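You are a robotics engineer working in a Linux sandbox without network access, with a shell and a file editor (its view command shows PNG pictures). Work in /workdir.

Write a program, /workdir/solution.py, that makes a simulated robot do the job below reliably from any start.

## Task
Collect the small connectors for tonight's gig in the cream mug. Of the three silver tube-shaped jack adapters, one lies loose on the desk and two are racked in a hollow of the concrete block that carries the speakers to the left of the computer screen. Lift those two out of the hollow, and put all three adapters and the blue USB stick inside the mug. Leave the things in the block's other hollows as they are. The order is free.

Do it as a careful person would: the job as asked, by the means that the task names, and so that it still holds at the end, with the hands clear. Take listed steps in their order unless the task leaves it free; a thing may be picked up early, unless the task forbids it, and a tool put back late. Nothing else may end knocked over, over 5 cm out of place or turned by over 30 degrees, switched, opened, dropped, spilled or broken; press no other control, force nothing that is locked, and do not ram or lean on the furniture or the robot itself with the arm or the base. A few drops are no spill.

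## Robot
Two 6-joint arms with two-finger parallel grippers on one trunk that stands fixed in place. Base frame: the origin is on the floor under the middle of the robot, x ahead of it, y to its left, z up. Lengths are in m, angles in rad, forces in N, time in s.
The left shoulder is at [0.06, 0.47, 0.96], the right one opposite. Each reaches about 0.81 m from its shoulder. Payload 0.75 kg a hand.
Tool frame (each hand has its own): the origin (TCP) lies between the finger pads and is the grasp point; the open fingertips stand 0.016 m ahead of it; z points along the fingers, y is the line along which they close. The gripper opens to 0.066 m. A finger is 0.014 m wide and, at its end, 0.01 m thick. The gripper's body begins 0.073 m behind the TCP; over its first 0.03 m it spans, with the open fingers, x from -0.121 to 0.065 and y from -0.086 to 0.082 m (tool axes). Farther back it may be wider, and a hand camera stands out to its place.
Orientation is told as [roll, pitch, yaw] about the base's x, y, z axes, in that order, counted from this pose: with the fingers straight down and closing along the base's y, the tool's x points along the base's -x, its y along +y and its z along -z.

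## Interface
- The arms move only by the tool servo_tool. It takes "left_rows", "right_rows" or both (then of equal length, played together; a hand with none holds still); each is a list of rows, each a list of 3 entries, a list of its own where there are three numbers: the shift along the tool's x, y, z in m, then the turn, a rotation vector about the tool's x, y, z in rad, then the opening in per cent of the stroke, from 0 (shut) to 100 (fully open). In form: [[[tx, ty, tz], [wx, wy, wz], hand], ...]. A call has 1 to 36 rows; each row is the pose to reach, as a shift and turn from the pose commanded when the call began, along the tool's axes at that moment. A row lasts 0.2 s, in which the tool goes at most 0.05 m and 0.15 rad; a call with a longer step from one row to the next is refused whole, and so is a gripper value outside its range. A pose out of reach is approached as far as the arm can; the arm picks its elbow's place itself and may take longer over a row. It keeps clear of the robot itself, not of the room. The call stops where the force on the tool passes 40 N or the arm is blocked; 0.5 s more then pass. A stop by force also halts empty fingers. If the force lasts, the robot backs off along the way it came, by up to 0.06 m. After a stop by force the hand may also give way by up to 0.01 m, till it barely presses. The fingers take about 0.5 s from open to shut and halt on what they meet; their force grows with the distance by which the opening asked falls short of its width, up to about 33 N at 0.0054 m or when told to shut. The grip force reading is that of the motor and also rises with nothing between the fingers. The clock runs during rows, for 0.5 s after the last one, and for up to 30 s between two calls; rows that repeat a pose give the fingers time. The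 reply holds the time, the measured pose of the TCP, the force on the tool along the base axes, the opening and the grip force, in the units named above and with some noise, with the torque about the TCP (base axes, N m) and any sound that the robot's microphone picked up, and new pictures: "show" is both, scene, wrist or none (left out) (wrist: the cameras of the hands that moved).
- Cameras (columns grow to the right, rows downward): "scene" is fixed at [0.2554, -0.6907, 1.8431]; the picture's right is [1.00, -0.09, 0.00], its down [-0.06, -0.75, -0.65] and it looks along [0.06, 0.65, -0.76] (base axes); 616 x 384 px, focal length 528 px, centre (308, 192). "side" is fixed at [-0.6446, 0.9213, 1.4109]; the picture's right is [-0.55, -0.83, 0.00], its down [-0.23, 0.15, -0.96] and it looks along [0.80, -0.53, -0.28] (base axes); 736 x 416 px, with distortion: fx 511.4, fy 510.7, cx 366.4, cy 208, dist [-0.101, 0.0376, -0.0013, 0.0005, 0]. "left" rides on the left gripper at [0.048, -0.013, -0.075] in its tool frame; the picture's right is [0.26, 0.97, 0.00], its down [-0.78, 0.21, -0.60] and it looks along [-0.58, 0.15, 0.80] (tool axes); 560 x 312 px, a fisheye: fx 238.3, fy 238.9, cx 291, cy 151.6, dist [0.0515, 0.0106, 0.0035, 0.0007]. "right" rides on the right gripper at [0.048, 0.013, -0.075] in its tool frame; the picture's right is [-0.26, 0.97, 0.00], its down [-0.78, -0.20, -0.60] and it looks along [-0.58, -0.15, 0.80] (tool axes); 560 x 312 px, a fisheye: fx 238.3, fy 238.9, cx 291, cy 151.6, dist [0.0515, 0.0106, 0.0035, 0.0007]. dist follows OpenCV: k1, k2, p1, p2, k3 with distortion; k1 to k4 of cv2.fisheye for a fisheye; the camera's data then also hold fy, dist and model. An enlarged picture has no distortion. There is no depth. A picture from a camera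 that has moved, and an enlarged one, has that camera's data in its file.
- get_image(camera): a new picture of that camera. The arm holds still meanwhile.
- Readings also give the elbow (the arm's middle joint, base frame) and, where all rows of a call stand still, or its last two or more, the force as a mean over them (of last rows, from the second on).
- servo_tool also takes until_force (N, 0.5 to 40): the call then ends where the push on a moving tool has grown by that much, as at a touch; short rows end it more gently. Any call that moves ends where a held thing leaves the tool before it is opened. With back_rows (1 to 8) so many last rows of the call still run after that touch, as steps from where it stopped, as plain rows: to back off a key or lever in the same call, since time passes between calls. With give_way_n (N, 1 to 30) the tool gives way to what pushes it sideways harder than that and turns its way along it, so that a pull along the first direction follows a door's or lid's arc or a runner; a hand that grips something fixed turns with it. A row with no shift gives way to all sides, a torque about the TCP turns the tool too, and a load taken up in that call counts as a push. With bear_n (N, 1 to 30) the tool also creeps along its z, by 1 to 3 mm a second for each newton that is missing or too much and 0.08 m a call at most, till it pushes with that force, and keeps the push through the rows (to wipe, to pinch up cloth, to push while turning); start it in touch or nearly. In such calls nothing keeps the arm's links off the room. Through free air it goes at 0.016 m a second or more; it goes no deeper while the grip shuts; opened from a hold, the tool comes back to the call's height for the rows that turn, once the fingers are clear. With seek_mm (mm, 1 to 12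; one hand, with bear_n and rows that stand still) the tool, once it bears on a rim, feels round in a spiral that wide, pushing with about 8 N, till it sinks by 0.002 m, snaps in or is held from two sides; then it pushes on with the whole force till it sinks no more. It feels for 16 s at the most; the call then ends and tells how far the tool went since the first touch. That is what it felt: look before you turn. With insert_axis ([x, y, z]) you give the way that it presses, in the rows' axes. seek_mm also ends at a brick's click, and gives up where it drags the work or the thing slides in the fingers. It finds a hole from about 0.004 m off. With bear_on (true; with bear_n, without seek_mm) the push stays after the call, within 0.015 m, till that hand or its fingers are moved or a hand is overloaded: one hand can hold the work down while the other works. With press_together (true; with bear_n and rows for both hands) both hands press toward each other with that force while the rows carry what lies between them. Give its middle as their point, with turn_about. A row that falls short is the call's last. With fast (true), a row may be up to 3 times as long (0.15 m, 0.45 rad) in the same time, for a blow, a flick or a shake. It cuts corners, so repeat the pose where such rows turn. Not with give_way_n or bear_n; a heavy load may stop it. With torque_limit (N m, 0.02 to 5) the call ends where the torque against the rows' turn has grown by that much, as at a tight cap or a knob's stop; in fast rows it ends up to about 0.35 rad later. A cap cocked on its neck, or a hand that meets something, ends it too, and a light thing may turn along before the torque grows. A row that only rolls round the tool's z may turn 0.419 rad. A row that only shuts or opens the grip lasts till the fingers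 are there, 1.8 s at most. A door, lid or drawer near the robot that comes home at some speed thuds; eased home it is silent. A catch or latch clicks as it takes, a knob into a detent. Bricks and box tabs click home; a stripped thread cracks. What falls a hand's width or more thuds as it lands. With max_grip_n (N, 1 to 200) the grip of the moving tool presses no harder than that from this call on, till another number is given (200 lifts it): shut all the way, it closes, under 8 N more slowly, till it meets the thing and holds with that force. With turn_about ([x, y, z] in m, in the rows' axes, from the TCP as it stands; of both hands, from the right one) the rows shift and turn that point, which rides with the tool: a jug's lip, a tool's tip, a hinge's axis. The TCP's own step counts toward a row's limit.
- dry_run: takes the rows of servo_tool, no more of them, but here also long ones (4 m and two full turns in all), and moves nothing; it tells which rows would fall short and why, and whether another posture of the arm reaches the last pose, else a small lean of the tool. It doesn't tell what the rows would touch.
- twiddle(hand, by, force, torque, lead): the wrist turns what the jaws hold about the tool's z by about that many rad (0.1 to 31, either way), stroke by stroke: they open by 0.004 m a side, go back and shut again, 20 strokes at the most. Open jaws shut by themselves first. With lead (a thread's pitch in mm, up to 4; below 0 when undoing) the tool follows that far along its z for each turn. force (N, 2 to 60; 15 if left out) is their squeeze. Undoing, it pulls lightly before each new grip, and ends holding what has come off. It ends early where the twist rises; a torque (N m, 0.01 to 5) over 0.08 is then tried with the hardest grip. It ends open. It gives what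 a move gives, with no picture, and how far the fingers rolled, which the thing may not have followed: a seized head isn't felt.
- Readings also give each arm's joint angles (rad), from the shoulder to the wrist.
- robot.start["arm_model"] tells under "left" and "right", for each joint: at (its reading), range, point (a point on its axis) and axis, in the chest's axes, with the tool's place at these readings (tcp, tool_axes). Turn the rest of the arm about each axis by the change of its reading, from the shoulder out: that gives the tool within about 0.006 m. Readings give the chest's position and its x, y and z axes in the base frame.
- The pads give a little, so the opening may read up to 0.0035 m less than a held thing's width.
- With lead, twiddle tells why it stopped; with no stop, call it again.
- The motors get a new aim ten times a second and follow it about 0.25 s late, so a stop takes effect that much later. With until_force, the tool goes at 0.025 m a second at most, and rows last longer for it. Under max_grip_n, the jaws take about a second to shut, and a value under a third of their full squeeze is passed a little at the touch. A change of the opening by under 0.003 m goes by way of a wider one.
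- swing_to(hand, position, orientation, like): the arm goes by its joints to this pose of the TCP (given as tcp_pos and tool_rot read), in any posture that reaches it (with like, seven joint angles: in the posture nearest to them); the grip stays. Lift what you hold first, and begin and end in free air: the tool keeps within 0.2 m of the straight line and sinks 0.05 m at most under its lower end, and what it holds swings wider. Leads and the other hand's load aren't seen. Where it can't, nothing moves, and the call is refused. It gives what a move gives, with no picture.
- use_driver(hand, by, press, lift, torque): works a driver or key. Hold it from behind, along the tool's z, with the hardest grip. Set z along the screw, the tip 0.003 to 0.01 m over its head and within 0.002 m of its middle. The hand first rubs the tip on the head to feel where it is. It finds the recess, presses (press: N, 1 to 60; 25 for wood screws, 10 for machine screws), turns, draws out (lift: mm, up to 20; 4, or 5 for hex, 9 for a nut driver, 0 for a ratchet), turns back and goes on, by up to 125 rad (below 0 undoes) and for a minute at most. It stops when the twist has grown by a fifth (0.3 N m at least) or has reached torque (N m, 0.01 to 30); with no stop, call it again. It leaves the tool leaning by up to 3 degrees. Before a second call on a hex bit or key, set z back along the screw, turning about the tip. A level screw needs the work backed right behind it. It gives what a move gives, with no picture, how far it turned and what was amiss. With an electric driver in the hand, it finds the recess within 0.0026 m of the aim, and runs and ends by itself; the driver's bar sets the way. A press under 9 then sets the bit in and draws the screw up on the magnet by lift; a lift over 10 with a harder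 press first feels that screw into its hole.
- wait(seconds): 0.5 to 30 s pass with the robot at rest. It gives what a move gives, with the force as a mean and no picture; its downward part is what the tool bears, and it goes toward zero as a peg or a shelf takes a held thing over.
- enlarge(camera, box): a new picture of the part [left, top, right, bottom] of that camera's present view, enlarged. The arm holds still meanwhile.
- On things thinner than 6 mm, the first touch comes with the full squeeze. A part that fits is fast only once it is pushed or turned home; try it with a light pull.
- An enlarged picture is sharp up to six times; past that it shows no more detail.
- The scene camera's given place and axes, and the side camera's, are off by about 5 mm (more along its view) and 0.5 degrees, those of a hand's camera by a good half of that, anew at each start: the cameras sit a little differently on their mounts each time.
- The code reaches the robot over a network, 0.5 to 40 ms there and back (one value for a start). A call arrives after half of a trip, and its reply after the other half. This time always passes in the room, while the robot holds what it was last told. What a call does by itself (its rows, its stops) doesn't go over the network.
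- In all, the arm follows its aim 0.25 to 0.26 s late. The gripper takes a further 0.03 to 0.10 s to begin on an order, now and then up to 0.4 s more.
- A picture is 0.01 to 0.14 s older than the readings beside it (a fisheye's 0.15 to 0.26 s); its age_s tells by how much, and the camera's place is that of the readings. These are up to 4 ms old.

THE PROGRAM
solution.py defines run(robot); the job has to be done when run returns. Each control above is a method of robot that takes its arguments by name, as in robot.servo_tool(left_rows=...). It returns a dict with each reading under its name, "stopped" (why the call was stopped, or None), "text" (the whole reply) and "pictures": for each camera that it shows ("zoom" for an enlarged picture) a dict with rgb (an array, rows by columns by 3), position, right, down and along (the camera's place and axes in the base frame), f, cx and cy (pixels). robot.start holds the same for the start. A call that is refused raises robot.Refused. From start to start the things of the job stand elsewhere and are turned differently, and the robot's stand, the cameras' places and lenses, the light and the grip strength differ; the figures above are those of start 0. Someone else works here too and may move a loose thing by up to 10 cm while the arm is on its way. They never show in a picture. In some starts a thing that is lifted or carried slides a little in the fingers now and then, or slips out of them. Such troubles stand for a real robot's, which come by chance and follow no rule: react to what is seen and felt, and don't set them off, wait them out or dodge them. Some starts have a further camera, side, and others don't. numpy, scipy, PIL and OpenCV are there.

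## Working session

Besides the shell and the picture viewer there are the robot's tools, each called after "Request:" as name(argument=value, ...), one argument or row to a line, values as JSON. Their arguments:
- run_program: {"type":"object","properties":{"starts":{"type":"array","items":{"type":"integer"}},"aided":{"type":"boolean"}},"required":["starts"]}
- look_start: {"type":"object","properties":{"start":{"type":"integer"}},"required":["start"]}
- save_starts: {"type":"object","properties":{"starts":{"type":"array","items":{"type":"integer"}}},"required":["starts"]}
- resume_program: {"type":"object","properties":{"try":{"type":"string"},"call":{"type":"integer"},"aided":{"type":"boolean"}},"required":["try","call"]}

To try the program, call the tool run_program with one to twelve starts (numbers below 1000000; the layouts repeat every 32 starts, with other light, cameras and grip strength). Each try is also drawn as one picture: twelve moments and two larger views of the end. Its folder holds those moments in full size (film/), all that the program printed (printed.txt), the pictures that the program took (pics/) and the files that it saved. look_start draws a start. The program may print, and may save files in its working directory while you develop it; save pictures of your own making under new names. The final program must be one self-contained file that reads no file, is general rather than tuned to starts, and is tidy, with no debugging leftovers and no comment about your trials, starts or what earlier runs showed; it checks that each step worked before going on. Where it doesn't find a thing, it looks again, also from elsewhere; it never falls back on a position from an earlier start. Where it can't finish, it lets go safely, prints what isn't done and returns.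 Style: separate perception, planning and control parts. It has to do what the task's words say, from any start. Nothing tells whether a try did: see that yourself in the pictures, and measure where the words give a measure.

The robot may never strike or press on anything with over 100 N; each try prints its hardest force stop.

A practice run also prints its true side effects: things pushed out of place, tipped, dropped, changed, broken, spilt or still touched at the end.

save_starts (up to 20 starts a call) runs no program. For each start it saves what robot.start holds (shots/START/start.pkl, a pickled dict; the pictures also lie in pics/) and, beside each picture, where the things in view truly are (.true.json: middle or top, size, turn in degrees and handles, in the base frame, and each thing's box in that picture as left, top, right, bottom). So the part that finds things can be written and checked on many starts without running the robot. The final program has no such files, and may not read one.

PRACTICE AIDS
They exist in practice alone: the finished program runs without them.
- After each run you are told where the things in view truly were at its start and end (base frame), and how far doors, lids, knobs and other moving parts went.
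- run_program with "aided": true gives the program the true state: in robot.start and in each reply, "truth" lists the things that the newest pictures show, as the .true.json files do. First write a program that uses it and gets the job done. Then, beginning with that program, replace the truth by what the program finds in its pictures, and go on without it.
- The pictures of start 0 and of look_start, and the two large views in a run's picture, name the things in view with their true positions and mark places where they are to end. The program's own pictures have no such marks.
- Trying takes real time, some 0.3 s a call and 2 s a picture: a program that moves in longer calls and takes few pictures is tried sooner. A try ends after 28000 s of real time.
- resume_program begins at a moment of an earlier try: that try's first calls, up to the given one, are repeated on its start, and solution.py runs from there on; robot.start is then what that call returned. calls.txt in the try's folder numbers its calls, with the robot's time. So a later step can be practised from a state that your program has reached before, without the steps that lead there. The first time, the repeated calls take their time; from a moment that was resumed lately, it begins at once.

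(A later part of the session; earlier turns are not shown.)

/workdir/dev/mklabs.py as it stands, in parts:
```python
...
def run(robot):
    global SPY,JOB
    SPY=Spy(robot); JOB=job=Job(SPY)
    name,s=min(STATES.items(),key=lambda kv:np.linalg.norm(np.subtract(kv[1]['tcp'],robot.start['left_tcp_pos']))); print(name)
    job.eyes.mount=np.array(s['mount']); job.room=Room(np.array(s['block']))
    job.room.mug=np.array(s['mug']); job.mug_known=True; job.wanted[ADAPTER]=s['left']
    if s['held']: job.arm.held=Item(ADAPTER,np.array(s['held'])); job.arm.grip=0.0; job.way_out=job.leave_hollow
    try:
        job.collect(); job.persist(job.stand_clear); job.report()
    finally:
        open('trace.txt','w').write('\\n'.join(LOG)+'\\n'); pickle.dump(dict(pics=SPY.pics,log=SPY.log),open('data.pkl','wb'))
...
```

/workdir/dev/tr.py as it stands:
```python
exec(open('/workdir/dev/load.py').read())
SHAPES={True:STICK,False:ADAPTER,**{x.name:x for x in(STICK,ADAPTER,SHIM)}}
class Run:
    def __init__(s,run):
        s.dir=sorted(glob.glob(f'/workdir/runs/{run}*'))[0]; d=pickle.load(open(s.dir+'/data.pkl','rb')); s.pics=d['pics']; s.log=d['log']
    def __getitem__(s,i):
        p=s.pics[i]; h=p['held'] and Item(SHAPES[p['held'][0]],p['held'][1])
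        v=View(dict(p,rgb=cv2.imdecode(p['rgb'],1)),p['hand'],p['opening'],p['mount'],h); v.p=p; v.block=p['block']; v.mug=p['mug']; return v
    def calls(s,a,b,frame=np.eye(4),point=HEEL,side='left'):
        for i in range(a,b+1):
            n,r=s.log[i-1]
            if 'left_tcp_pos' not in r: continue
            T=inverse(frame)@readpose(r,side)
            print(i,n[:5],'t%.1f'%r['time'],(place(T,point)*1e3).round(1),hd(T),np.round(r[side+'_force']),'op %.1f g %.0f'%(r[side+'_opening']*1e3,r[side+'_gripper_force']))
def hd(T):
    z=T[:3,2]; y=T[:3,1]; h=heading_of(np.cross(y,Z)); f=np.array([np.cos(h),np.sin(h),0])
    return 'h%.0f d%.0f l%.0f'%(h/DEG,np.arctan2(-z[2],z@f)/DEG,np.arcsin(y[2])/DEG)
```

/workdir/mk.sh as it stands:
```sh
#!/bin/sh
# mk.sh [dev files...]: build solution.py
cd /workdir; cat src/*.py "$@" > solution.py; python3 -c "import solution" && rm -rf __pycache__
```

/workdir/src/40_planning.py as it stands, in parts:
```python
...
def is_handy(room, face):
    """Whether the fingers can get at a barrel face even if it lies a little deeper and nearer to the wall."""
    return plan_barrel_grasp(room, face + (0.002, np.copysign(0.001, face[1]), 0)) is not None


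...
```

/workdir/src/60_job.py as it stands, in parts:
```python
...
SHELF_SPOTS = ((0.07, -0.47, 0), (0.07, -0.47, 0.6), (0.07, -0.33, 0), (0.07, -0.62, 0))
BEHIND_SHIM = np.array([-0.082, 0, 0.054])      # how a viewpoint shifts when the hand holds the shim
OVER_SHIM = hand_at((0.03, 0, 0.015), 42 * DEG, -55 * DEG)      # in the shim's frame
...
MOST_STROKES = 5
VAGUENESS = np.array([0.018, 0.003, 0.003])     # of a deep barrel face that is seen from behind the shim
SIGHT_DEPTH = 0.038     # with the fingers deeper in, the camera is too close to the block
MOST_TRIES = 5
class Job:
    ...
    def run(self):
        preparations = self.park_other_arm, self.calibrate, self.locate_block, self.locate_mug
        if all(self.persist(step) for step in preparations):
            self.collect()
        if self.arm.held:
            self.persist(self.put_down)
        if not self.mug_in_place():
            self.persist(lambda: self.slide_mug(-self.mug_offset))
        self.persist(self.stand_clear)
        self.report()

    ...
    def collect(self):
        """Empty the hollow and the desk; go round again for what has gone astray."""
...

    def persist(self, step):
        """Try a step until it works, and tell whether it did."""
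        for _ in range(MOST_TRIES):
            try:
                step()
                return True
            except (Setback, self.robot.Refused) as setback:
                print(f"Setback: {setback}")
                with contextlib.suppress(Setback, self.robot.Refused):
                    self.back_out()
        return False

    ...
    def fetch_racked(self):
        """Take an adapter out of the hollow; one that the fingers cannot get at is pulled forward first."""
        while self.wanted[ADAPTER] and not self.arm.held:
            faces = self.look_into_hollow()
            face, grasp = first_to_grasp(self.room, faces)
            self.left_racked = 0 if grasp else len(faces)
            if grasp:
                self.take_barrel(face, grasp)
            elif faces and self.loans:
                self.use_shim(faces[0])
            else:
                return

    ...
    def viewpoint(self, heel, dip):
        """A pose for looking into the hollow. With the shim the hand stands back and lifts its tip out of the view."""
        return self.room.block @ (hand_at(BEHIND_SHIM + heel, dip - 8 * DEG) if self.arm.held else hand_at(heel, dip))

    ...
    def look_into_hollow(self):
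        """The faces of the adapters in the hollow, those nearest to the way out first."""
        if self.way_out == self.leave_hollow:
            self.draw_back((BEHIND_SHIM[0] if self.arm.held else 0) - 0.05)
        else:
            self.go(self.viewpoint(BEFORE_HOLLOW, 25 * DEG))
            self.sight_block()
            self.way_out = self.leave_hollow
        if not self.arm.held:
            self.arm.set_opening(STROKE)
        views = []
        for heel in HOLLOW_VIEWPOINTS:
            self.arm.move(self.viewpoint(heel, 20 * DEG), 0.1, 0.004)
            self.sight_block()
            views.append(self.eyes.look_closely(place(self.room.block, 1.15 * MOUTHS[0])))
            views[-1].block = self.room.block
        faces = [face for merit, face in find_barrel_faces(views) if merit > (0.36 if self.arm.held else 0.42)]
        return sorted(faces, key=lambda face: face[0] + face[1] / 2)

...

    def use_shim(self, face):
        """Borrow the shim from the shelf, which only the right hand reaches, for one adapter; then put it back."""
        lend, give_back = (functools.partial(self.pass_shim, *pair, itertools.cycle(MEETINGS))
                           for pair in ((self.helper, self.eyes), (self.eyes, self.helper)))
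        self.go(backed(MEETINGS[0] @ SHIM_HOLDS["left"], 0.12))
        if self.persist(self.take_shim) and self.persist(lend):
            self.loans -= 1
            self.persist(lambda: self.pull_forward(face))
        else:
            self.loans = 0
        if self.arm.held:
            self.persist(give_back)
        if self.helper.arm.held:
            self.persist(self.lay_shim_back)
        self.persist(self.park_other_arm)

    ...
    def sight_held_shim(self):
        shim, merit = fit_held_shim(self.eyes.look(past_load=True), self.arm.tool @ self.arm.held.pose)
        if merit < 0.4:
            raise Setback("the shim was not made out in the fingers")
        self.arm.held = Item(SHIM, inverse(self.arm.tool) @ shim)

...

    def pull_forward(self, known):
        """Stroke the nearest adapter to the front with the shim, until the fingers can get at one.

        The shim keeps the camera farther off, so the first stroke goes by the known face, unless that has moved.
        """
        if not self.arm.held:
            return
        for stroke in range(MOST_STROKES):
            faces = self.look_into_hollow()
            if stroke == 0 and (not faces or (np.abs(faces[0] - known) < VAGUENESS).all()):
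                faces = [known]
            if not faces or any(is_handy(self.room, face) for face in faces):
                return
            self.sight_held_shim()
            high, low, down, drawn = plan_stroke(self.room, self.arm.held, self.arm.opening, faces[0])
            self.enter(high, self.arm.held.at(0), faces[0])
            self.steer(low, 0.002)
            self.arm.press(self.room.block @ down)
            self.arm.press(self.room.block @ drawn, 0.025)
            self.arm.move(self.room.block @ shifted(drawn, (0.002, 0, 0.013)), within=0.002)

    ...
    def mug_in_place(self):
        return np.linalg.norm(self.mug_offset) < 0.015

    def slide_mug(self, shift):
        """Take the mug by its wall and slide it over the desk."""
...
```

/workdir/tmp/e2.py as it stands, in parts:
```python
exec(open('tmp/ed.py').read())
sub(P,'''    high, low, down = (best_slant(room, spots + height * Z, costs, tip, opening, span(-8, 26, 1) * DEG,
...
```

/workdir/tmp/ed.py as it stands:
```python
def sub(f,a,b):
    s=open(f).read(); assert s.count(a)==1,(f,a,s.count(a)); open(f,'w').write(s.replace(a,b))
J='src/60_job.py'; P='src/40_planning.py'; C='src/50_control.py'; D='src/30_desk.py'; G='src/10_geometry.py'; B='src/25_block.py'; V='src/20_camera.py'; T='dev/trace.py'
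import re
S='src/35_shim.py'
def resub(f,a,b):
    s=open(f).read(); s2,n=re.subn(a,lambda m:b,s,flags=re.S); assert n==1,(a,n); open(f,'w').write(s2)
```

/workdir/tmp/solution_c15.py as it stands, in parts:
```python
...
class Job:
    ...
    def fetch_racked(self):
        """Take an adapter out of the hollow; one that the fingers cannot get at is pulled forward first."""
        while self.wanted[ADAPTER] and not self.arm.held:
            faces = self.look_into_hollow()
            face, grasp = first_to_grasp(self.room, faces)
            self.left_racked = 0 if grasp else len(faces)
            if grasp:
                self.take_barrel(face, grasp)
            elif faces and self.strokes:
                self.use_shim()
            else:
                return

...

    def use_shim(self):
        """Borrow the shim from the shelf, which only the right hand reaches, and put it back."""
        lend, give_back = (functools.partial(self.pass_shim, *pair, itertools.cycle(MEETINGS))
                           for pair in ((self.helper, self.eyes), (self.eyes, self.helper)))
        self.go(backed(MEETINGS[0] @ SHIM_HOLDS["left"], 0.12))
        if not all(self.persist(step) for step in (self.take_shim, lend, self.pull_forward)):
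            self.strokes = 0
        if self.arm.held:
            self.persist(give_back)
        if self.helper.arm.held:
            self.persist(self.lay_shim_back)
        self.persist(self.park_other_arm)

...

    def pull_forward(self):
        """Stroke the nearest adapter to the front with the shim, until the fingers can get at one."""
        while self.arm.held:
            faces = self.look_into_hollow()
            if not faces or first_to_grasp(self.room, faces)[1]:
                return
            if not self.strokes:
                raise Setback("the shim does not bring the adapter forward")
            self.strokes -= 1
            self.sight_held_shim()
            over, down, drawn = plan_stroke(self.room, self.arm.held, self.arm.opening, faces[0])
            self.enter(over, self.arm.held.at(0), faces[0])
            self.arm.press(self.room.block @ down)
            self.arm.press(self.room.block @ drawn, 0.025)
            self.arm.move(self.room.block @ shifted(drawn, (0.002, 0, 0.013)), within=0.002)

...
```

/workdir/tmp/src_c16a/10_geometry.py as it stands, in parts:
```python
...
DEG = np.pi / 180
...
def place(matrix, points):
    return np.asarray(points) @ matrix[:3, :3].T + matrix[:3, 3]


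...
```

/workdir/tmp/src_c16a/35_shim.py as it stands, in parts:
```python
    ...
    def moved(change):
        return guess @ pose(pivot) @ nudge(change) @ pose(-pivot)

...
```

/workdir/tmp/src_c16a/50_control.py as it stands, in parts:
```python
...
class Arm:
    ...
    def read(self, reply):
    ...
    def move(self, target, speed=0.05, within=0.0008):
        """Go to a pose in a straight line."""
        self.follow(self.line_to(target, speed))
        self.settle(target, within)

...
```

View /workdir/tmp/z.png

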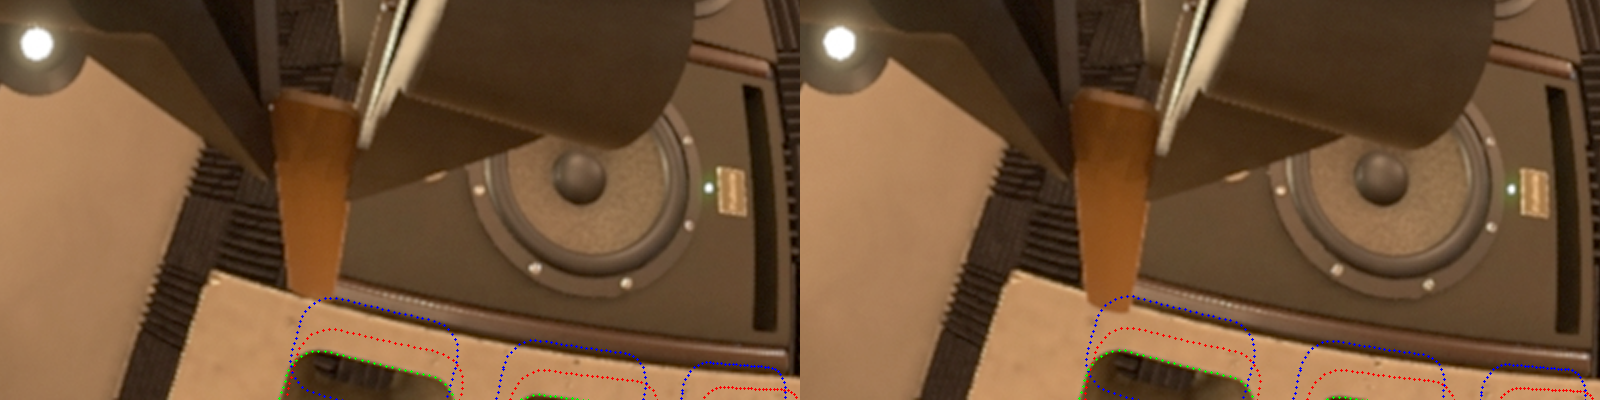

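```bash
cd /workdir; cat > tmp/e3.py <<'E'
exec(open('tmp/ed.py').read())
sub(J,'''BEHIND_SHIM = np.array([-0.082, 0, 0.054])      # how''','''BEHIND_SHIM = np.array([-0.08, 0, 0.043])      # how''')
sub(J,'dip - 8 * DEG','dip - 4 * DEG')
sub(J,'''VAGUENESS = np.array([0.018, 0.003, 0.003])     # of a deep barrel face that is seen from behind the shim
''','')
sub(J,'self.use_shim(faces[0])','self.use_shim()')
sub(J,'def use_shim(self, face):','def use_shim(self):')
sub(J,'self.persist(lambda: self.pull_forward(face))','self.persist(self.pull_forward)')
sub(J,'''    def pull_forward(self, known):
        """Stroke the nearest adapter to the front with the shim, until the fingers can get at one.

        The shim keeps the camera farther off, so the first stroke goes by the known face, unless that has moved.
        """
        if not self.arm.held:
            return
        for stroke in range(MOST_STROKES):
            faces = self.look_into_hollow()
            if stroke == 0 and (not faces or (np.abs(faces[0] - known) < VAGUENESS).all()):
                faces = [known]
            if not faces or any(is_handy(self.room, face) for face in faces):
                return
            self.sight_held_shim()
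''','''    def pull_forward(self):
        """Stroke the nearest adapter to the front with the shim, until the fingers can get at one."""
        for _ in range(MOST_STROKES):
            faces = self.look_into_hollow() if self.arm.held else []
            if not faces or any(is_handy(self.room, face) for face in faces):
                return
''')
sub(J,'''            self.arm.move(self.viewpoint(heel, 20 * DEG), 0.1, 0.004)
''','''            self.arm.move(self.viewpoint(heel, 20 * DEG), 0.1, 0.004)
            if self.arm.held:
                self.sight_held_shim()
''')
E
python3 tmp/e3.py; python3 dev/mklabs.py 065_start300:111:2 045_start230:51:3 && awk 'length>120' src/*.py; grep -E "find_barrel|deliver|take_barrel|grip " runs/045_start230/trace.txt | cut -c1-250 | head
```

```text
065_start300:111:2 /workdir/runs/065_start300 198.8 [0.4319, -0.0329, 0.9749]
045_start230:51:3 /workdir/runs/045_start230 103.1 [0.6913, 0.2222, 1.0139]
34   find_barrel_faces p13 0.73[ 1.9 19.5  6.6] 0.69[  7.3 -19.5   6.5] 0.24[ 67.3 -13.2   5.9] j[ 692  283 1000] y-58 t90 m[488 -30 847] y132 t0 j[ 714  250 1000] y-60 t90 j[524 130 806] y-90 t90 u[596  70 804] y-90 t90 2.4s
34 take_barrel
51   grip p17 op 11.5 held [  2.9  -0.    3.4  -0.1 -95.8  -0.1] j[ 773  313 1000] y-62 t90 m[488 -30 847] y132 t0 j[ 714  250 1000] y-61 t90 j[524 130 806] y-90 t90 u[596  70 804] y-90 t90
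62   find_barrel_faces p23 0.75[88.5  9.6  6.2] 0.37[88.4  5.2  7. ] 0.26[88.1 14.9  6.8] j[ 773  313 1000] y-62 t90 m[488 -30 847] y132 t0 j[ 638  234 1015] y-61 t104 j[524 130 806] y-90 t90 u[596  70 804] y-90 t90 2.4s
84   find_barrel_faces p31 0.71[-11.6   0.    6.8] 0.46[85.2  9.8  5.7] 0.32[58.3 -2.3  5.9] j[ 773  313 1000] y-62 t90 m[488 -30 847] y132 t0 j[ 690  259 1000] y-62 t90 j[524 130 806] y-90 t90 u[596  70 804] y-90 t90 2.4s
84 take_barrel
100   grip p34 op 11.8 held [ -4.2  -0.   10.3   0.1 -71.    0.1] j[ 773  313 1000] y-62 t90 m[488 -30 847] y132 t0 j[ 690  259 1000] y-61 t89 j[524 130 806] y-90 t90 u[596  70 804] y-90 t90
111   find_barrel_faces p40 0.71[89.8 10.4  5.9] 0.34[96.   5.4  6. ] 0.25[83.  16.1  6. ] j[ 773  313 1000] y-62 t90 m[488 -30 847] y132 t0 j[ 645  236 1008] y-61 t128 j[524 130 806] y-90 t90 u[596  70 804] y-90 t90 2.7s
111 deliver
133   find_barrel_faces p49 0.70[84.7  9.6  5.6] 0.30[86.2  4.2  5.9] 0.24[18.1 -8.3  7. ] j[ 773  313 1000] y-62 t90 m[488 -30 847] y132 t0 j[505 -40 813] y43 t90 j[524 130 806] y-90 t90 u[596  70 804] y-90 t90 2.6s
```

```bash
cd /workdir; grep -nE "^1[0-3][0-9] " runs/045_start230/trace.txt | cut -c1-150; ls runs | tail -30 | tr '\n' ' '; for r in runs/071_* runs/068_* runs/067_* runs/066_*; do grep -l pull_forward $r/trace.txt; done
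```

```text
31:100   grip p34 op 11.8 held [ -4.2  -0.   10.3   0.1 -71.    0.1] j[ 773  313 1000] y-62 t90 m[488 -30 847] y132 t0 j[ 690  259 1000] y-61 t89 j[52
32:100 pull_forward
33:100   plan_hook_stroke p34 None 0.7s
34:100   plan_hook_stroke p34 None 0.6s
35:100   plan_hook_stroke p34 None 0.8s
36:100   plan_hook_stroke p34 None 0.7s
37:100   plan_hook_stroke p34 None 0.7s
38:100   plan_hook_stroke p34 None 0.7s
39:100   plan_hook_stroke p34 None 0.7s
40:100   plan_hook_stroke p34 None 0.8s
41:100   plan_hook_stroke p34 None 0.8s
42:100   plan_hook_stroke p34 None 0.8s
43:100   plan_hook_stroke p34 None 0.8s
44:100   plan_hook_stroke p34 None 0.7s
45:100   plan_hook_stroke p34 None 0.7s
46:100   plan_hook_stroke p34 None 0.7s
47:100   plan_hook_stroke p34 None 0.7s
48:100 look_into_hollow
49:111   find_barrel_faces p40 0.71[89.8 10.4  5.9] 0.34[96.   5.4  6. ] 0.25[83.  16.1  6. ] j[ 773  313 1000] y-62 t90 m[488 -30 847] y132 t0 j[ 645
50:111   plan_barrel_grasp p40 None 0.7s
51:111 deliver
52:112   plan_release p40 h-38 d50 l0 mid [ 8.2 -6.4 69.4] 0.6s
53:114   find_mug p41 (array([500.4, -40.9, 801.5]), 0.73) 0.6s
54:114   sight_mug p41 mug [500.4 -40.9 801.5] held mid [ -9.2  25.3 164.4] j[ 773  313 1000] y-62 t90 m[488 -30 847] y132 t0 j[492 -13 968] y-129 t15
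55:116   find_mug p42 (array([499. , -43.7, 801.2]), 0.67) 0.5s
56:116   sight_mug p42 mug [499.  -43.7 801.2] held mid [ 10.1  -2.5 130.4] j[ 773  313 1000] y-62 t90 m[488 -30 847] y132 t0 j[510 -43 934] y-129 t15
57:121 fetch_racked
58:121 look_into_hollow
59:133   find_barrel_faces p49 0.70[84.7  9.6  5.6] 0.30[86.2  4.2  5.9] 0.24[18.1 -8.3  7. ] j[ 773  313 1000] y-62 t90 m[488 -30 847] y132 t0 j[505 
60:133   plan_barrel_grasp p49 None 0.6s
61:133   plan_barrel_grasp p49 None 0.6s
62:133   plan_barrel_grasp p49 None 0.8s
63:133 fetch_loose jack adapter
64:133 search jack adapter
65:137   find_mug p50 (array([513.2, -33.7, 791.6]), 0.57) 0.4s
66:137   find_connectors p50 0.79[527.7 145.8 813.3] h0 0.36[599.7 -91.2 813.3] h100 0.28[413.7 -32.7 813.3] h-80 3.2s
67:138   find_connectors p51 0.63[525.7 144.8 813.3] h0 1.6s
68:138   plan_desk_grasp p51 h180 d105 l0 tip [11.  -0.  -3.8] op 30 gap 34 0.0s
068_start327 068_start328 069_start338 069_start339 069_start340 069_start341 069_start342 069_start343 069_start344 069_start345 069_start346 069_start347 069_start348 069_start349 070_start338 071_start350 071_start351 071_start352 071_start353 071_start354 071_start355 071_start356 071_start357 071_start358 071_start359 071_start360 071_start361 072_start300 073_start315 074_start300 runs/068_start315/trace.txt
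runs/068_start318/trace.txt
runs/068_start327/trace.txt
runs/067_start321/trace.txt
runs/066_start313/trace.txt
```

```bash
cd /workdir; python3 dev/mklabs.py 065_start300:111:2 045_start230:121:2 068_start315:70:2
```

```text
065_start300:111:2 /workdir/runs/065_start300 198.8 [0.4319, -0.0329, 0.9749]
045_start230:121:2 /workdir/runs/045_start230 221.1 [0.4929, -0.04, 0.9815]
068_start315:70:2 /workdir/runs/068_start315 140.6 [0.4395, 0.0007, 0.9493]
```

Request:
resume_program(
  try="065_start300",
  call=111,
  aided=true,
)

```text
start 300: the program ran to its end; ended at 844 s after 370 calls; force stops 0; side effects: none; picture: runs/075_start300/film.png
truly, at the start (base frame, m): jack adapter middle [0.692, 0.283, 1.0], turned -58.0 degrees; mug middle [0.456, -0.052, 0.847], turned -32.0 degrees; jack adapter middle [0.714, 0.25, 1.0], turned -60.0 degrees; jack adapter middle [0.524, 0.13, 0.806], turned -90.0 degrees; usb stick middle [0.596, 0.07, 0.804], turned -90.0 degrees; ctrl key middle [0.49, -0.289, 0.807], slid to -0.0 (shut 0.0, open 0.002); fn key middle [0.489, -0.313, 0.807], slid to -0.0 (shut 0.0, open 0.002); shift key middle [0.508, -0.299, 0.809], slid to -0.0 (shut 0.0, open 0.002); alt key middle [0.489, -0.336, 0.807], slid to -0.0 (shut 0.0, open 0.002); caps key middle [0.526, -0.295, 0.81], slid to -0.0 (shut 0.0, open 0.002); z key middle [0.507, -0.329, 0.809], slid to -0.0 (shut 0.0, open 0.002); a key middle [0.525, -0.321, 0.81], slid to -0.0 (shut 0.0, open 0.002); piano a 2 key middle [0.442, -0.167, 0.73], turned to -0.0 degrees (shut 0.0, open 3.0); tab key middle [0.544, -0.293, 0.812], slid to -0.0 (shut 0.0, open 0.002); piano b 2 key middle [0.441, -0.19, 0.73], turned to -0.0 degrees (shut 0.0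, open 3.0); piano g 2 key middle [0.442, -0.142, 0.73], turned to -0.0 degrees (shut 0.0, open 3.0)
truly, at the end (base frame, m): mug middle [0.456, -0.052, 0.847], turned -32.0 degrees; jack adapter middle [0.455, -0.034, 0.813], turned -157.0 degrees; usb stick middle [0.44, -0.038, 0.815], turned 19.0 degrees; recorder new button middle [0.61, 0.296, 0.875], slid to -0.0 (shut 0.0, open 0.002); recorder power button middle [0.606, 0.314, 0.875], slid to -0.0 (shut 0.0, open 0.002); recorder check button middle [0.614, 0.278, 0.875], slid to -0.0 (shut 0.0, open 0.002); recorder play button middle [0.618, 0.26, 0.875], slid to -0.0 (shut 0.0, open 0.002); recorder record button middle [0.622, 0.242, 0.875], slid to -0.0 (shut 0.0, open 0.002); portable recorder middle [0.638, 0.283, 0.848], turned -78.0 degrees; pocket tuner middle [0.761, 0.176, 1.013], turned -59.0 degrees; left key middle [0.483, -0.561, 0.807], slid to -0.0 (shut 0.0, open 0.002); down key middle [0.482, -0.58, 0.807], slid to -0.0 (shut 0.0, open 0.002); ctrl key middle [0.484, -0.529, 0.807], slid to -0.0 (shut 0.0, open 0.002); menu key middle [0.484, -0.499, 0.807], slid to -0.0 (shut 0.0, open 0.002)
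truly, parts that move: ctrl key slides from 0 (shut) to 2 (open) mm: -0 at the start, -0 to -0 on the way, -0 at the end; fn key slides from 0 (shut) to 2 (open) mm: -0 at the start, -0 to -0 on the way, -0 at the end; shift key slides from 0 (shut) to 2 (open) mm: -0 at the start, -0 to -0 on the way, -0 at the end; alt key slides from 0 (shut) to 2 (open) mm: -0 at the start, -0 to -0 on the way, -0 at the end; caps key slides from 0 (shut) to 2 (open) mm: -0 at the start, -0 to -0 on the way, -0 at the end; z key slides from 0 (shut) to 2 (open) mm: -0 at the start, -0 to -0 on the way, -0 at the end; a key slides from 0 (shut) to 2 (open) mm: -0 at the start, -0 to -0 on the way, -0 at the end; piano a 2 key turns from 0 (shut) to 3 (open) degrees: -0 at the start, -0 to -0 on the way, -0 at the end
065_start300:111:2
A jack adapter is in the mug.
A jack adapter is in the mug.
A USB stick is in the mug.
All four connectors are in the mug.
```

```bash
cd /workdir; grep -E "find_barrel|plan_stroke|sight_held|steer|pull_forward|look_into|EXC|grip " runs/075_start300/trace.txt | cut -c1-220 | head -40
```

```text
2 look_into_hollow
14   find_barrel_faces p6 0.73[91.  -1.4  5.9] 0.31[82.3 -8.3  6.5] 0.28[ 83.5 -16.1   7.1] m[456 -52 847] y-32 t0 j[ 780  307 1000] y-57 t90 j[524 130 806] y-90 t90 u[596  70 804] y-90 t90 2.5s
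74   plan_shim_grip p15 h-15 d40 l0 0.011 0.0s
78   plan_shim_grip p17 h-12 d40 l0 0.013 0.0s
111 pull_forward
111 look_into_hollow
116   sight_held_shim p26 [   3.6    0.5  125.7  124.6   -0.1 -129.7]
120   sight_held_shim p29 [   3.4    0.3  126.4  124.9   -0.1 -129.4]
124   sight_held_shim p32 [   3.6    0.6  126.5  124.8   -0.2 -129.5]
126   find_barrel_faces p34 0.60[88.4 -1.2  5.7] 0.28[117.4   0.3   6.8] 0.23[94.1  6.1  6.5] m[456 -52 847] y-32 t0 j[ 780  307 1000] y-57 t90 j[524 130 806] y-90 t90 u[596  70 804] y-90 t90 w[ 600  208 1050] y28 t16 2.
126   plan_stroke p34 [('h0 d1 l0', array([120.5,  -1.2,  29.1]), 'slope 3.1'), ('h0 d7 l0', array([120.6,  -1.2,  19.1]), 'slope 9.1'), ('h0 d11 l0', array([120.7,  -1.2,   8.1]), 'slope 13.1'), ('h0 d11 l0', array([38.
133   steer p36 heel [-122.5   -0.1   31. ] miss [-0.   0.5 -0.4] F [ 5. -6. -1.]
143   steer p38 heel [-30.3  -2.   30.3] miss [-0.1 -0.2 -1.2] F [ 9. -6. -2.]
147   steer p39 heel [ 9.8 -1.1 29.8] miss [-0.2  0.7 -1.7] F [ 0.  1. -2.]
155   steer p41 heel [10.6 -2.  29.4] miss [ 0.  -0.2  0.2] F [ 8. -6.  1.]
159 look_into_hollow
163   sight_held_shim p42 [   5.2    1.1  127.2  124.3   -0.2 -130. ]
167   sight_held_shim p45 [   9.9    0.8  127.4  122.    -0.1 -132.3]
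171   sight_held_shim p48 [  10.1    0.7  127.5  121.9   -0.  -132.4]
173   find_barrel_faces p50 0.61[12.3 -3.3  6.5] 0.24[43.  -0.4  7. ] 0.23[37.8 -5.9  6.5] m[456 -52 847] y-32 t0 j[ 711  267 1000] y-61 t90 j[524 130 806] y-90 t90 u[596  70 804] y-90 t90 w[ 599  208 1045] y28 t20 2.7s
216 look_into_hollow
229   find_barrel_faces p65 0.73[11.1 -3.2  6.2] 0.33[93.9 12.   5.9] 0.27[120.  -17.2   7. ] m[456 -52 847] y-32 t0 j[ 711  267 1000] y-61 t90 j[524 130 806] y-90 t90 u[596  70 804] y-90 t90 2.0s
234   steer p67 heel [-12.6  -0.3  12.3] miss [-0.6 -0.1  0.5] F [-8.  7. -3.]
243   steer p70 heel [23.4 -3.  12.3] miss [0.2 0.2 0.5] F [ 1.  1. -2.]
245   grip p70 op 11.6 held [   5.9   -0.     1.9   -0.3 -107.4   -0.4] m[456 -52 847] y-32 t0 j[ 712  266 1000] y-63 t90 j[524 130 806] y-90 t90 u[596  70 804] y-90 t90
258 look_into_hollow
270   find_barrel_faces p79 0.26[104.6  -1.5   6.8] 0.26[106.5  -9.5   6.4] 0.26[106.4 -16.8   6.4] m[456 -52 847] y-32 t0 j[524 130 806] y-90 t90 u[596  70 804] y-90 t90 2.3s
302   grip p86 op 11.8 held [ -10.2    0.     9.2 -178.2   -0.   -23.9] m[456 -52 847] y-32 t0 j[525 126 806] y-90 t92 u[596  70 804] y-90 t90
352   grip p96 op 16.9 held [ -18.9   -0.1    3.7 -168.1   -1.8  -53.6] m[456 -52 847] y-32 t0 j[452 -34 813] y-148 t90 u[597  68 805] y-90 t90
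```

Request:
resume_program(
  try="045_start230",
  call=121,
  aided=true,
)

```text
start 230: the program ran to its end; ended at 826 s after 357 calls; force stops 0; side effects: none; picture: runs/076_start230/film.png
truly, at the start (base frame, m): jack adapter middle [0.692, 0.283, 1.0], turned -58.0 degrees; mug middle [0.488, -0.03, 0.847], turned 132.0 degrees; jack adapter middle [0.714, 0.25, 1.0], turned -60.0 degrees; jack adapter middle [0.524, 0.13, 0.806], turned -90.0 degrees; usb stick middle [0.596, 0.07, 0.804], turned -90.0 degrees; ctrl key middle [0.49, -0.289, 0.807], slid to -0.0 (shut 0.0, open 0.002); piano f 2 key middle [0.441, -0.119, 0.73], turned to -0.0 degrees (shut 0.0, open 3.0); piano g 2 key middle [0.442, -0.142, 0.73], turned to -0.0 degrees (shut 0.0, open 3.0); piano e 2 key middle [0.442, -0.096, 0.73], turned to -0.0 degrees (shut 0.0, open 3.0); fn key middle [0.489, -0.313, 0.807], slid to -0.0 (shut 0.0, open 0.002); piano a 2 key middle [0.442, -0.167, 0.73], turned to -0.0 degrees (shut 0.0, open 3.0); piano d 2 key middle [0.443, -0.072, 0.731], turned to -0.0 degrees (shut 0.0, open 3.0); shift key middle [0.508, -0.299, 0.809], slid to -0.0 (shut 0.0, open 0.002); piano b 2 key middle [0.441, -0.19, 0.73], turned to -0.0 degrees (shut 0.0, open 3.0); piano c 2 key middle [0.442, -0.048, 0.73], turned to -0.0 degrees (shut 0.0, open 3.0); piano c 3 key middle [0.442, -0.213, 0.73], turned to -0.0 degrees (shut 0.0, open 3.0)
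truly, at the end (base frame, m): jack adapter middle [0.496, -0.036, 0.813], turned -160.0 degrees; mug middle [0.488, -0.03, 0.847], turned 132.0 degrees; jack adapter middle [0.496, -0.061, 0.813], turned -107.0 degrees; jack adapter middle [0.508, -0.033, 0.813], turned 16.0 degrees; usb stick middle [0.499, -0.048, 0.821], turned 10.0 degrees; recorder power button middle [0.606, 0.314, 0.875], slid to -0.0 (shut 0.0, open 0.002); recorder new button middle [0.61, 0.296, 0.875], slid to -0.0 (shut 0.0, open 0.002); recorder check button middle [0.614, 0.278, 0.875], slid to -0.0 (shut 0.0, open 0.002); recorder play button middle [0.618, 0.26, 0.875], slid to -0.0 (shut 0.0, open 0.002); recorder record button middle [0.622, 0.242, 0.875], slid to -0.0 (shut 0.0, open 0.002); portable recorder middle [0.638, 0.283, 0.848], turned -78.0 degrees; pocket tuner middle [0.761, 0.176, 1.013], turned -59.0 degrees; left key middle [0.483, -0.561, 0.807], slid to -0.0 (shut 0.0, open 0.002); down key middle [0.482, -0.58, 0.807], slid to -0.0 (shut 0.0, open 0.002); ctrl key middle [0.484, -0.529, 0.807], slid to -0.0 (shut 0.0, open 0.002); right key middle [0.482, -0.599, 0.807], slid to -0.0 (shut 0.0, open 0.002)
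truly, parts that move: ctrl key slides from 0 (shut) to 2 (open) mm: -0 at the start, -0 to -0 on the way, -0 at the end; piano f 2 key turns from 0 (shut) to 3 (open) degrees: -0 at the start, -0 to -0 on the way, -0 at the end; piano g 2 key turns from 0 (shut) to 3 (open) degrees: -0 at the start, -0 to -0 on the way, -0 at the end; piano e 2 key turns from 0 (shut) to 3 (open) degrees: -0 at the start, -0 to -0 on the way, -0 at the end; fn key slides from 0 (shut) to 2 (open) mm: -0 at the start, -0 to -0 on the way, -0 at the end; piano a 2 key turns from 0 (shut) to 3 (open) degrees: -0 at the start, -0 to -0 on the way, -0 at the end; piano d 2 key turns from 0 (shut) to 3 (open) degrees: -0 at the start, -0 to -0 on the way, -0 at the end; shift key slides from 0 (shut) to 2 (open) mm: -0 at the start, -0 to -0 on the way, -0 at the end
045_start230:121:2
A jack adapter is in the mug.
A jack adapter is in the mug.
A USB stick is in the mug.
All four connectors are in the mug.
```

```bash
cd /workdir; grep -E "find_barrel|plan_stroke|sight_held|steer|pull_forward|look_into|EXC" runs/076_start230/trace.txt | cut -c1-170 | head -30; cat > tmp/e4.py <<'E'
exec(open('tmp/ed.py').read())
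sub(J,'''            self.collect()
        if self.arm.held:
            self.persist(self.put_down)
        if not self.mug_in_place():
            self.persist(lambda: self.slide_mug(-self.mug_offset))
        self.persist(self.stand_clear)
''','''            self.collect()
            self.tidy_up()
        self.persist(self.stand_clear)
''')
sub(J,'''        if not self.mug_in_place():
            print("The mug is not back in its place.")
''','''        if not (self.mug_known and self.mug_in_place()):
            print("The mug was not seen standing in its place.")
''')
sub(J,'''    def persist(self, step):''','''    def tidy_up(self):
        """Empty the hand, slide the mug back, and look whether it still stands."""
        if self.arm.held:
            self.persist(self.put_down)
        if not self.mug_in_place():
            self.persist(lambda: self.slide_mug(-self.mug_offset))
        self.mug_known = False
        self.persist(self.locate_mug)

    def persist(self, step):''')
E
python3 tmp/e4.py; sed -i 's/job.collect(); job.persist/job.collect(); job.tidy_up(); job.persist/' dev/mklabs.py; python3 dev/mklabs.py 068_start315:70:2
```

```text
2 look_into_hollow
14   find_barrel_faces p6 0.72[86.4  9.4  5.6] 0.32[86.6  4.   6. ] 0.27[113.1 -17.8   6.9] j[ 773  313 1000] y-62 t90 m[488 -30 847] y132 t0 j[501 -49 813] y74 t90 j[524
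101 pull_forward
101 look_into_hollow
106   sight_held_shim p24 [  -0.2    0.7  125.6  126.7   -0.2 -127.7]
110   sight_held_shim p27 [  -0.3    0.7  125.9  126.8   -0.3 -127.5]
114   sight_held_shim p30 [  -0.2    0.7  125.9  126.8   -0.2 -127.6]
116   find_barrel_faces p32 0.70[86.3  9.2  5.1] 0.26[120.9  10.7   6.9] 0.24[77.   2.5  6.6] j[ 773  313 1000] y-62 t90 m[488 -30 847] y132 t0 j[501 -49 813] y74 t90 j[5
116   plan_stroke p32 [('h0 d3 l0', array([118.4,   9.2,  29.1]), 'slope 3.4'), ('h0 d9 l0', array([118.5,   9.2,  19.1]), 'slope 9.4'), ('h0 d13 l0', array([118.6,   9.2
122   steer p34 heel [-122.6    6.4   31.1] miss [-0.4  0.8 -0. ] F [ 2. -2. -1.]
130   steer p36 heel [-31.6   8.3  29.8] miss [ 0.2 -0.3 -1.4] F [ 3. -2. -2.]
134   steer p38 heel [ 8.3  8.3 31. ] miss [ 0.1 -0.2 -0.2] F [ 1. -2. -1.]
141   steer p40 heel [ 8.4  8.5 28.5] miss [-0.4 -0.  -0.7] F [ 2.  0. -3.]
144 look_into_hollow
148   sight_held_shim p41 [  -2.4    0.3  125.5 -127.8   -0.2  126.6]
152   sight_held_shim p44 [  -2.2    0.4  125.7 -127.9   -0.1  126.6]
156   sight_held_shim p47 [  -1.8    0.7  125.6 -127.7   -0.2  126.9]
158   find_barrel_faces p49 0.66[18.2  8.5  6.4] 0.27[42.3 14.6  6.4] 0.24[54.   8.3  5.9] j[ 711  281 1000] y-59 t90 m[488 -30 847] y132 t0 j[501 -49 813] y74 t90 j[524 
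198 look_into_hollow
211   find_barrel_faces p64 0.74[17.8  8.7  6.3] 0.25[125.3  -2.3   6.9] 0.25[136.7 -16.4   6.9] j[ 711  281 1000] y-59 t90 m[488 -30 847] y132 t0 j[501 -49 813] y74 t90 
218   steer p66 heel [-11.2   5.6  11.7] miss [ 0.8 -0.1 -0.1] F [-1.  2. -1.]
225   steer p68 heel [30.1  9.4 12. ] miss [0.3 0.7 0.2] F [ 1.  0. -1.]
243 look_into_hollow
255   find_barrel_faces p77 0.26[134.3  -3.1   6.9] 0.24[120.1 -17.8   7.1] 0.24[135.2   5.4   7. ] j[498 -36 813] y-155 t90 m[488 -30 847] y132 t0 j[498 -61 813] y-103 t
068_start315:70:2 /workdir/runs/068_start315 140.6 [0.4395, 0.0007, 0.9493]
```

Request:
resume_program(
  try="068_start315",
  call=70,
  aided=true,
)

```text
start 315: the program ran to its end; ended at 876 s after 430 calls; force stops 0; side effects: none; picture: runs/077_start315/film.png
truly, at the start (base frame, m): jack adapter middle [0.642, 0.333, 1.0], turned -58.0 degrees; mug middle [0.447, 0.015, 0.847], turned 107.0 degrees; jack adapter middle [0.664, 0.3, 1.0], turned -60.0 degrees; jack adapter middle [0.474, 0.18, 0.806], turned -90.0 degrees; usb stick middle [0.546, 0.12, 0.804], turned -90.0 degrees; ctrl key middle [0.44, -0.239, 0.807], slid to -0.0 (shut 0.0, open 0.002); fn key middle [0.439, -0.263, 0.807], slid to -0.0 (shut 0.0, open 0.002); shift key middle [0.458, -0.249, 0.809], slid to -0.0 (shut 0.0, open 0.002); alt key middle [0.439, -0.286, 0.807], slid to -0.0 (shut 0.0, open 0.002); caps key middle [0.476, -0.245, 0.81], slid to -0.0 (shut 0.0, open 0.002); z key middle [0.457, -0.279, 0.809], slid to -0.0 (shut 0.0, open 0.002); a key middle [0.475, -0.271, 0.81], slid to -0.0 (shut 0.0, open 0.002); tab key middle [0.494, -0.243, 0.812], slid to -0.0 (shut 0.0, open 0.002); piano b 2 key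 middle [0.391, -0.141, 0.73], turned to -0.0 degrees (shut 0.0, open 3.0); piano a 2 key middle [0.392, -0.117, 0.73], turned to -0.0 degrees (shut 0.0, open 3.0); x key middle [0.456, -0.298, 0.809], slid to -0.0 (shut 0.0, open 0.002)
truly, at the end (base frame, m): jack adapter middle [0.456, -0.021, 0.812], turned 108.0 degrees; mug middle [0.447, 0.015, 0.847], turned 107.0 degrees; jack adapter middle [0.437, 0.0, 0.831], turned -171.0 degrees; jack adapter middle [0.463, 0.009, 0.813], turned 36.0 degrees; usb stick middle [0.456, 0.004, 0.827], turned -26.0 degrees; recorder record button middle [0.572, 0.292, 0.875], slid to -0.0 (shut 0.0, open 0.002); recorder play button middle [0.568, 0.31, 0.875], slid to -0.0 (shut 0.0, open 0.002); recorder check button middle [0.564, 0.328, 0.875], slid to -0.0 (shut 0.0, open 0.002); recorder new button middle [0.56, 0.346, 0.875], slid to -0.0 (shut 0.0, open 0.002); recorder power button middle [0.556, 0.364, 0.875], slid to -0.0 (shut 0.0, open 0.002); portable recorder middle [0.588, 0.333, 0.848], turned -78.0 degrees; pocket tuner middle [0.711, 0.226, 1.013], turned -59.0 degrees; right key middle [0.432, -0.549, 0.807], slid to -0.0 (shut 0.0, open 0.002); pad 0 key middle [0.431, -0.581, 0.807], slid to -0.0 (shut 0.0, open 0.002); down key middle [0.432, -0.53, 0.807], slid to -0.0 (shut 0.0, open 0.002); left key middle [0.433, -0.511, 0.807], slid to -0.0 (shut 0.0, open 0.002)
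truly, parts that move: ctrl key slides from 0 (shut) to 2 (open) mm: -0 at the start, -0 to -0 on the way, -0 at the end; fn key slides from 0 (shut) to 2 (open) mm: -0 at the start, -0 to -0 on the way, -0 at the end; shift key slides from 0 (shut) to 2 (open) mm: -0 at the start, -0 to -0 on the way, -0 at the end; alt key slides from 0 (shut) to 2 (open) mm: -0 at the start, -0 to -0 on the way, -0 at the end; caps key slides from 0 (shut) to 2 (open) mm: -0 at the start, -0 to -0 on the way, -0 at the end; z key slides from 0 (shut) to 2 (open) mm: -0 at the start, -0 to -0 on the way, -0 at the end; a key slides from 0 (shut) to 2 (open) mm: -0 at the start, -0 to -0 on the way, -0 at the end; tab key slides from 0 (shut) to 2 (open) mm: -0 at the start, -0 to -0 on the way, -0 at the end
068_start315:70:2
Setback: the fingers did not get the shim
Setback: the shim is not where it was
A jack adapter is in the mug.
A jack adapter is in the mug.
A USB stick is in the mug.
All four connectors are in the mug.
```

```bash
cd /workdir; sed -n 1,110p runs/077_start315/trace.txt | grep -vE "plan_barrel|follow_shim" | cut -c1-210; ls runs/077_start315/pics | sort -n | grep png | tail -3
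```

```text
2 fetch_racked
2 look_into_hollow
14   find_barrel_faces p6 0.69[52.6 30.8  6. ] 0.35[45.8 23.7  7.2] 0.28[127.  -19.1   7.2] j[ 682  368 1000] y-58 t90 m[447  15 847] y107 t0 u[546 120 804] y-90 t90 2.3s
17 take_shim
20   find_shim p7 [ 695.5 -228.1  960. ] h74.0 p0.0 r-0.2 0.90 3.1s
24   sight_shim p9 [ 685.2 -229.3  968.8] h78.6 p4.0 r0.4 | in hand [-11.1  78.4  88.4  -1.7   4.9 -59.4]
24   plan_rake p9 ('h19 d38 l4 0.000 way [-43.1   8.7   0. ]', 'hold 0.062') 0.0s
33   touch_down p9 973.4 F [12.  5. 13.]
40   sight_shim p11 [ 660.6 -221.2  968.1] h73.6 p4.8 r-0.5 | in hand [-37.7  73.5  98.8   1.5   3.1 -49.9]
40   plan_rake p11 (None, 'hold 0.025') 0.0s
40   plan_shim_grip p11 h-6 d40 l0 0.011 0.0s
44   sight_shim p13 [ 662.9 -211.6  978.3] h70.2 p3.2 r-0.5 | in hand [-97.7   5.9  63.7   0.   -1.6  -2.3]
44   plan_shim_grip p13 h-9 d40 l0 0.008 0.0s
58   touch_down p14 978.2 F [13.  2. 10.]
62 EXC in grip_shim Setback('the fingers did not get the shim')
64 take_shim
67   find_shim p15 [ 626.6 -202.2  973. ] h59.7 p1.3 r0.3 0.98 3.0s
71   sight_shim p17 [ 628.6 -208.8  962.2] h63.2 p3.8 r0.8 | in hand [-12.2  92.3 107.1  -0.4   3.6 -58.8]
71   plan_rake p17 (None, 'hold 0.000') 0.0s
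71   plan_shim_grip p17 h0 d40 l0 0.000 0.0s
75   sight_shim p19 [ 633.  -207.8  980.4] h58.7 p2.9 r0.6 | in hand [-90.4  -6.   54.8   0.1  -0.5   4.7]
75   plan_shim_grip p19 h0 d40 l0 0.000 0.0s
90   touch_down p20 977.2 F [ 9. -0. 14.]
93   grip_shim p20 op 16.8 j[ 682  368 1000] y-58 t90 m[447  15 847] y107 t0 j[474 180 806] y-90 t90 u[546 120 804] y-90 t90 w[ 663 -151  973] y-119 t0 l[ 755 -152  982] y-172 t0
95 pass_shim
102 EXC in sight_shim Setback('the shim is not where it was')
103 pass_shim
110   sight_shim p24 [ 366.1  -77.4 1100.8] h111.7 p-9.4 r2.2 | in hand [ 87.9  16.9  13.6  -1.4  -9.6 -11.6]
115   sight_shim p26 [ 346.3  -66.4 1102.3] h103.0 p-12.0 r1.5 | in hand [ 20.5 -14.6  -3.5  -1.   -2.3   9.1]
118   sight_shim p28 [ 344.8  -67.9 1103. ] h102.7 p-11.5 r1.8 | in hand [ 1.2 -2.9 -0.3 -0.6  0.5  0.5]
123   grip_shim p28 op 16.8 j[ 682  368 1000] y-58 t90 m[447  15 847] y107 t0 j[474 180 806] y-90 t90 u[546 120 804] y-90 t90 w[ 318  -12 1081] y-79 t10
125 pull_forward
125 look_into_hollow
130   sight_held_shim p30 [  -3.3    0.3  126.1  128.5   -0.  -126. ]
134   sight_held_shim p33 [  -3.6    0.3  126.3  128.8   -0.1 -125.7]
138   sight_held_shim p36 [  -3.1    1.1  126.7  128.6   -0.2 -125.8]
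140   find_barrel_faces p38 0.62[56.5 31.1  5.9] 0.24[33.6 23.6  6. ] 0.24[84.8 34.4  7. ] j[ 682  368 1000] y-58 t90 m[447  15 847] y107 t0 j[474 180 806] y-90 t90 u[546 120 804] y-90 t90 w[ 546  258 1048] y28
140   plan_stroke p38 [('h0 d4 l0', array([88.6, 29. , 29.1]), 'slope 2.7'), ('h0 d17 l0', array([88.9, 29. , 19.1]), 'slope 15.7'), ('h0 d21 l0', array([89. , 29. ,  8.1]), 'slope 19.7'), ('h0 d21 l0', array([
150   steer p40 heel [-123.2   24.1   34.4] miss [-0.  -0.8 -0.4] F [ 0.  2. -2.]
159   steer p42 heel [-61.8  28.   34.9] miss [0.9 0.1 0.1] F [-2.  3. -2.]
164   steer p44 heel [-22.8  27.9  35.6] miss [-0.2 -0.1  0.7] F [-2.  3. -1.]
176   steer p47 heel [-20.4  27.9  41.8] miss [-0.4 -0.  -0. ] F [ 6. -4.  0.]
180 look_into_hollow
184   sight_held_shim p48 [  -3.7    0.4  126.7  128.9   -0.1 -125.5]
188   sight_held_shim p51 [  -3.6    0.4  126.9  128.9   -0.1 -125.5]
192   sight_held_shim p54 [  -3.1    0.5  127.1  128.6   -0.2 -125.7]
194   find_barrel_faces p56 0.61[13.5 29.3  6.1] 0.24[39.9 31.2  5.9] 0.21[-0.4 22.4  6. ] j[ 645  346 1000] y-57 t90 m[447  15 847] y107 t0 j[474 180 806] y-90 t90 u[546 120 804] y-90 t90 w[ 548  258 1046] y28
194   plan_stroke p56 [('h0 d4 l0', array([45.6, 29. , 29.1]), 'slope 2.7'), ('h0 d21 l0', array([46.1, 29. , 19.1]), 'slope 19.7'), ('h0 d21 l0', array([46.1, 29. ,  8.1]), 'slope 19.7'), ('h0 d21 l0', array([
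206   steer p58 heel [-123.6   25.1   35.5] miss [-0.1 -0.4  0.6] F [ 4. -3. -2.]
210   steer p59 heel [-65.6  29.6  33.5] miss [ 0.3  1.1 -1.3] F [ 4. -1. -1.]
217   steer p61 heel [-60.7  28.8  49.7] miss [0.6 0.3 0.2] F [-7.  5. -5.]
220 look_into_hollow
224   sight_held_shim p62 [  -3.8    0.7  126.9  128.9   -0.2 -125.4]
228   sight_held_shim p65 [  -3.9    0.5  126.9  129.    -0.1 -125.3]
233   sight_held_shim p68 [  -3.4    0.5  127.2  128.7   -0.3 -125.5]
235   find_barrel_faces p70 0.54[-4.6 30.8  6.7] 0.22[23.8 32.3  6. ] 0.20[135.7 -18.5   7. ] j[ 630  340 1000] y-57 t90 m[447  15 847] y107 t0 j[474 180 806] y-90 t90 u[546 120 804] y-90 t90 w[ 546  257 1049] 
235 pass_shim
245   sight_shim p72 [ 324.9  -68.5 1093.4] h88.0 p11.2 r-0.5 | in hand [-49.   -7.   57.5   0.9   5.    2.1]
249   sight_shim p74 [ 326.7  -73.8 1092.4] h87.6 p11.2 r-0.0 | in hand [-21.5   1.5  22.9  -0.6  -0.1   0.5]
254   sight_shim p76 [ 326.6  -75.8 1092.5] h87.4 p11.0 r-0.5 | in hand [ 2.3  0.1  0.8  0.5 -0.4  0.2]
256   grip_shim p76 op 16.8 j[ 630  340 1000] y-57 t90 m[447  15 847] y107 t0 j[474 180 806] y-90 t90 u[546 120 804] y-90 t90 w[ 324   -7 1097] y-91 t9
258 lay_shim_back
258   plan_shim_return p76 [ 657.7 -225.4  969.1] h60.5 p3.7 r1.7 0.0s
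267   touch_down p76 977.9 F [18.  2. 14.]
274   sight_shim p78 [ 660.  -218.5  967. ] h64.4 p3.1 r1.8 | in hand [-29.7  85.9  98.    1.3   0.4 -59.1]
276 look_into_hollow
289   find_barrel_faces p85 0.69[-6.9 30.8  6.7] 0.30[136.7 -17.1   7.1] 0.28[136.4  -3.7   7. ] j[ 630  340 1000] y-57 t90 m[447  15 847] y107 t0 u[546 120 804] y-90 t90 2.7s
289 take_barrel
294   steer p86 heel [-19.3  26.9  10.5] miss [-0.4 -0.9 -1.3] F [-1.  0. -3.]
302   steer p88 heel [-1.3 32.1 11.6] miss [-0.4  1.4 -0.2] F [-2.  0. -3.]
304   grip p88 op 11.3 held [  1.1  -0.    9.7  -0.  -93.1  -0. ] j[ 630  339 1000] y-57 t90 m[447  15 847] y107 t0 u[546 120 804] y-90 t90
304 deliver
306   plan_release p88 h-11 d60 l0 mid [ 8.9 -1.7 64.2] 0.9s
309   find_mug p89 (array([445.9,   1.7, 800.7]), 0.54) 0.7s
309   sight_mug p89 mug [445.9   1.7 800.7] held mid [-14.7  -1.6 167.2] j[432  -4 966] y-127 t146 m[447  15 847] y107 t0 j[474 180 806] y-90 t90 u[546 120 804] y-90 t90
311   find_mug p90 (array([447.7,   0.5, 803.5]), 0.49) 0.5s
311   sight_mug p90 mug [447.7   0.5 803.5] held mid [  6.7  -0.1 125.7] j[455  -4 927] y-127 t147 m[447  15 847] y107 t0 j[474 180 806] y-90 t90 u[546 120 804] y-90 t90
316 fetch_racked
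316 look_into_hollow
328   find_barrel_faces p97 0.27[108.  -16.9   7. ] 0.25[122.7 -24.3   7.1] 0.24[128.3 -10.1   7. ] j[452 -16 813] y109 t91 m[447  15 847] y107 t0 u[546 120 804] y-90 t90 2.9s
328 fetch_loose jack adapter
328 search jack adapter
333   find_mug p98 (array([398.1,  59.6, 798.1]), 0.09) 0.6s
333   find_connectors p98 0.78[466.8 179.1 803.4] h0 0.18[639.3 275.1 803.4] h-70 3.1s
334   find_connectors p99 0.67[467.8 179.1 803.4] h0 1.5s
334   plan_desk_grasp p99 h180 d105 l0 tip [11.  -0.  -3.8] op 30 gap 21 0.0s
336   find_again p100 0.69[468.2 179.5 803.4] h3 0.7s
336   find_mug p100 (array([458.4,   2.9, 808.6]), 0.68) 0.5s
340   find_again p101 0.66[469.6 181.6 803.4] h4 0.6s
544_left.png
547_left.png
549_left.png
```

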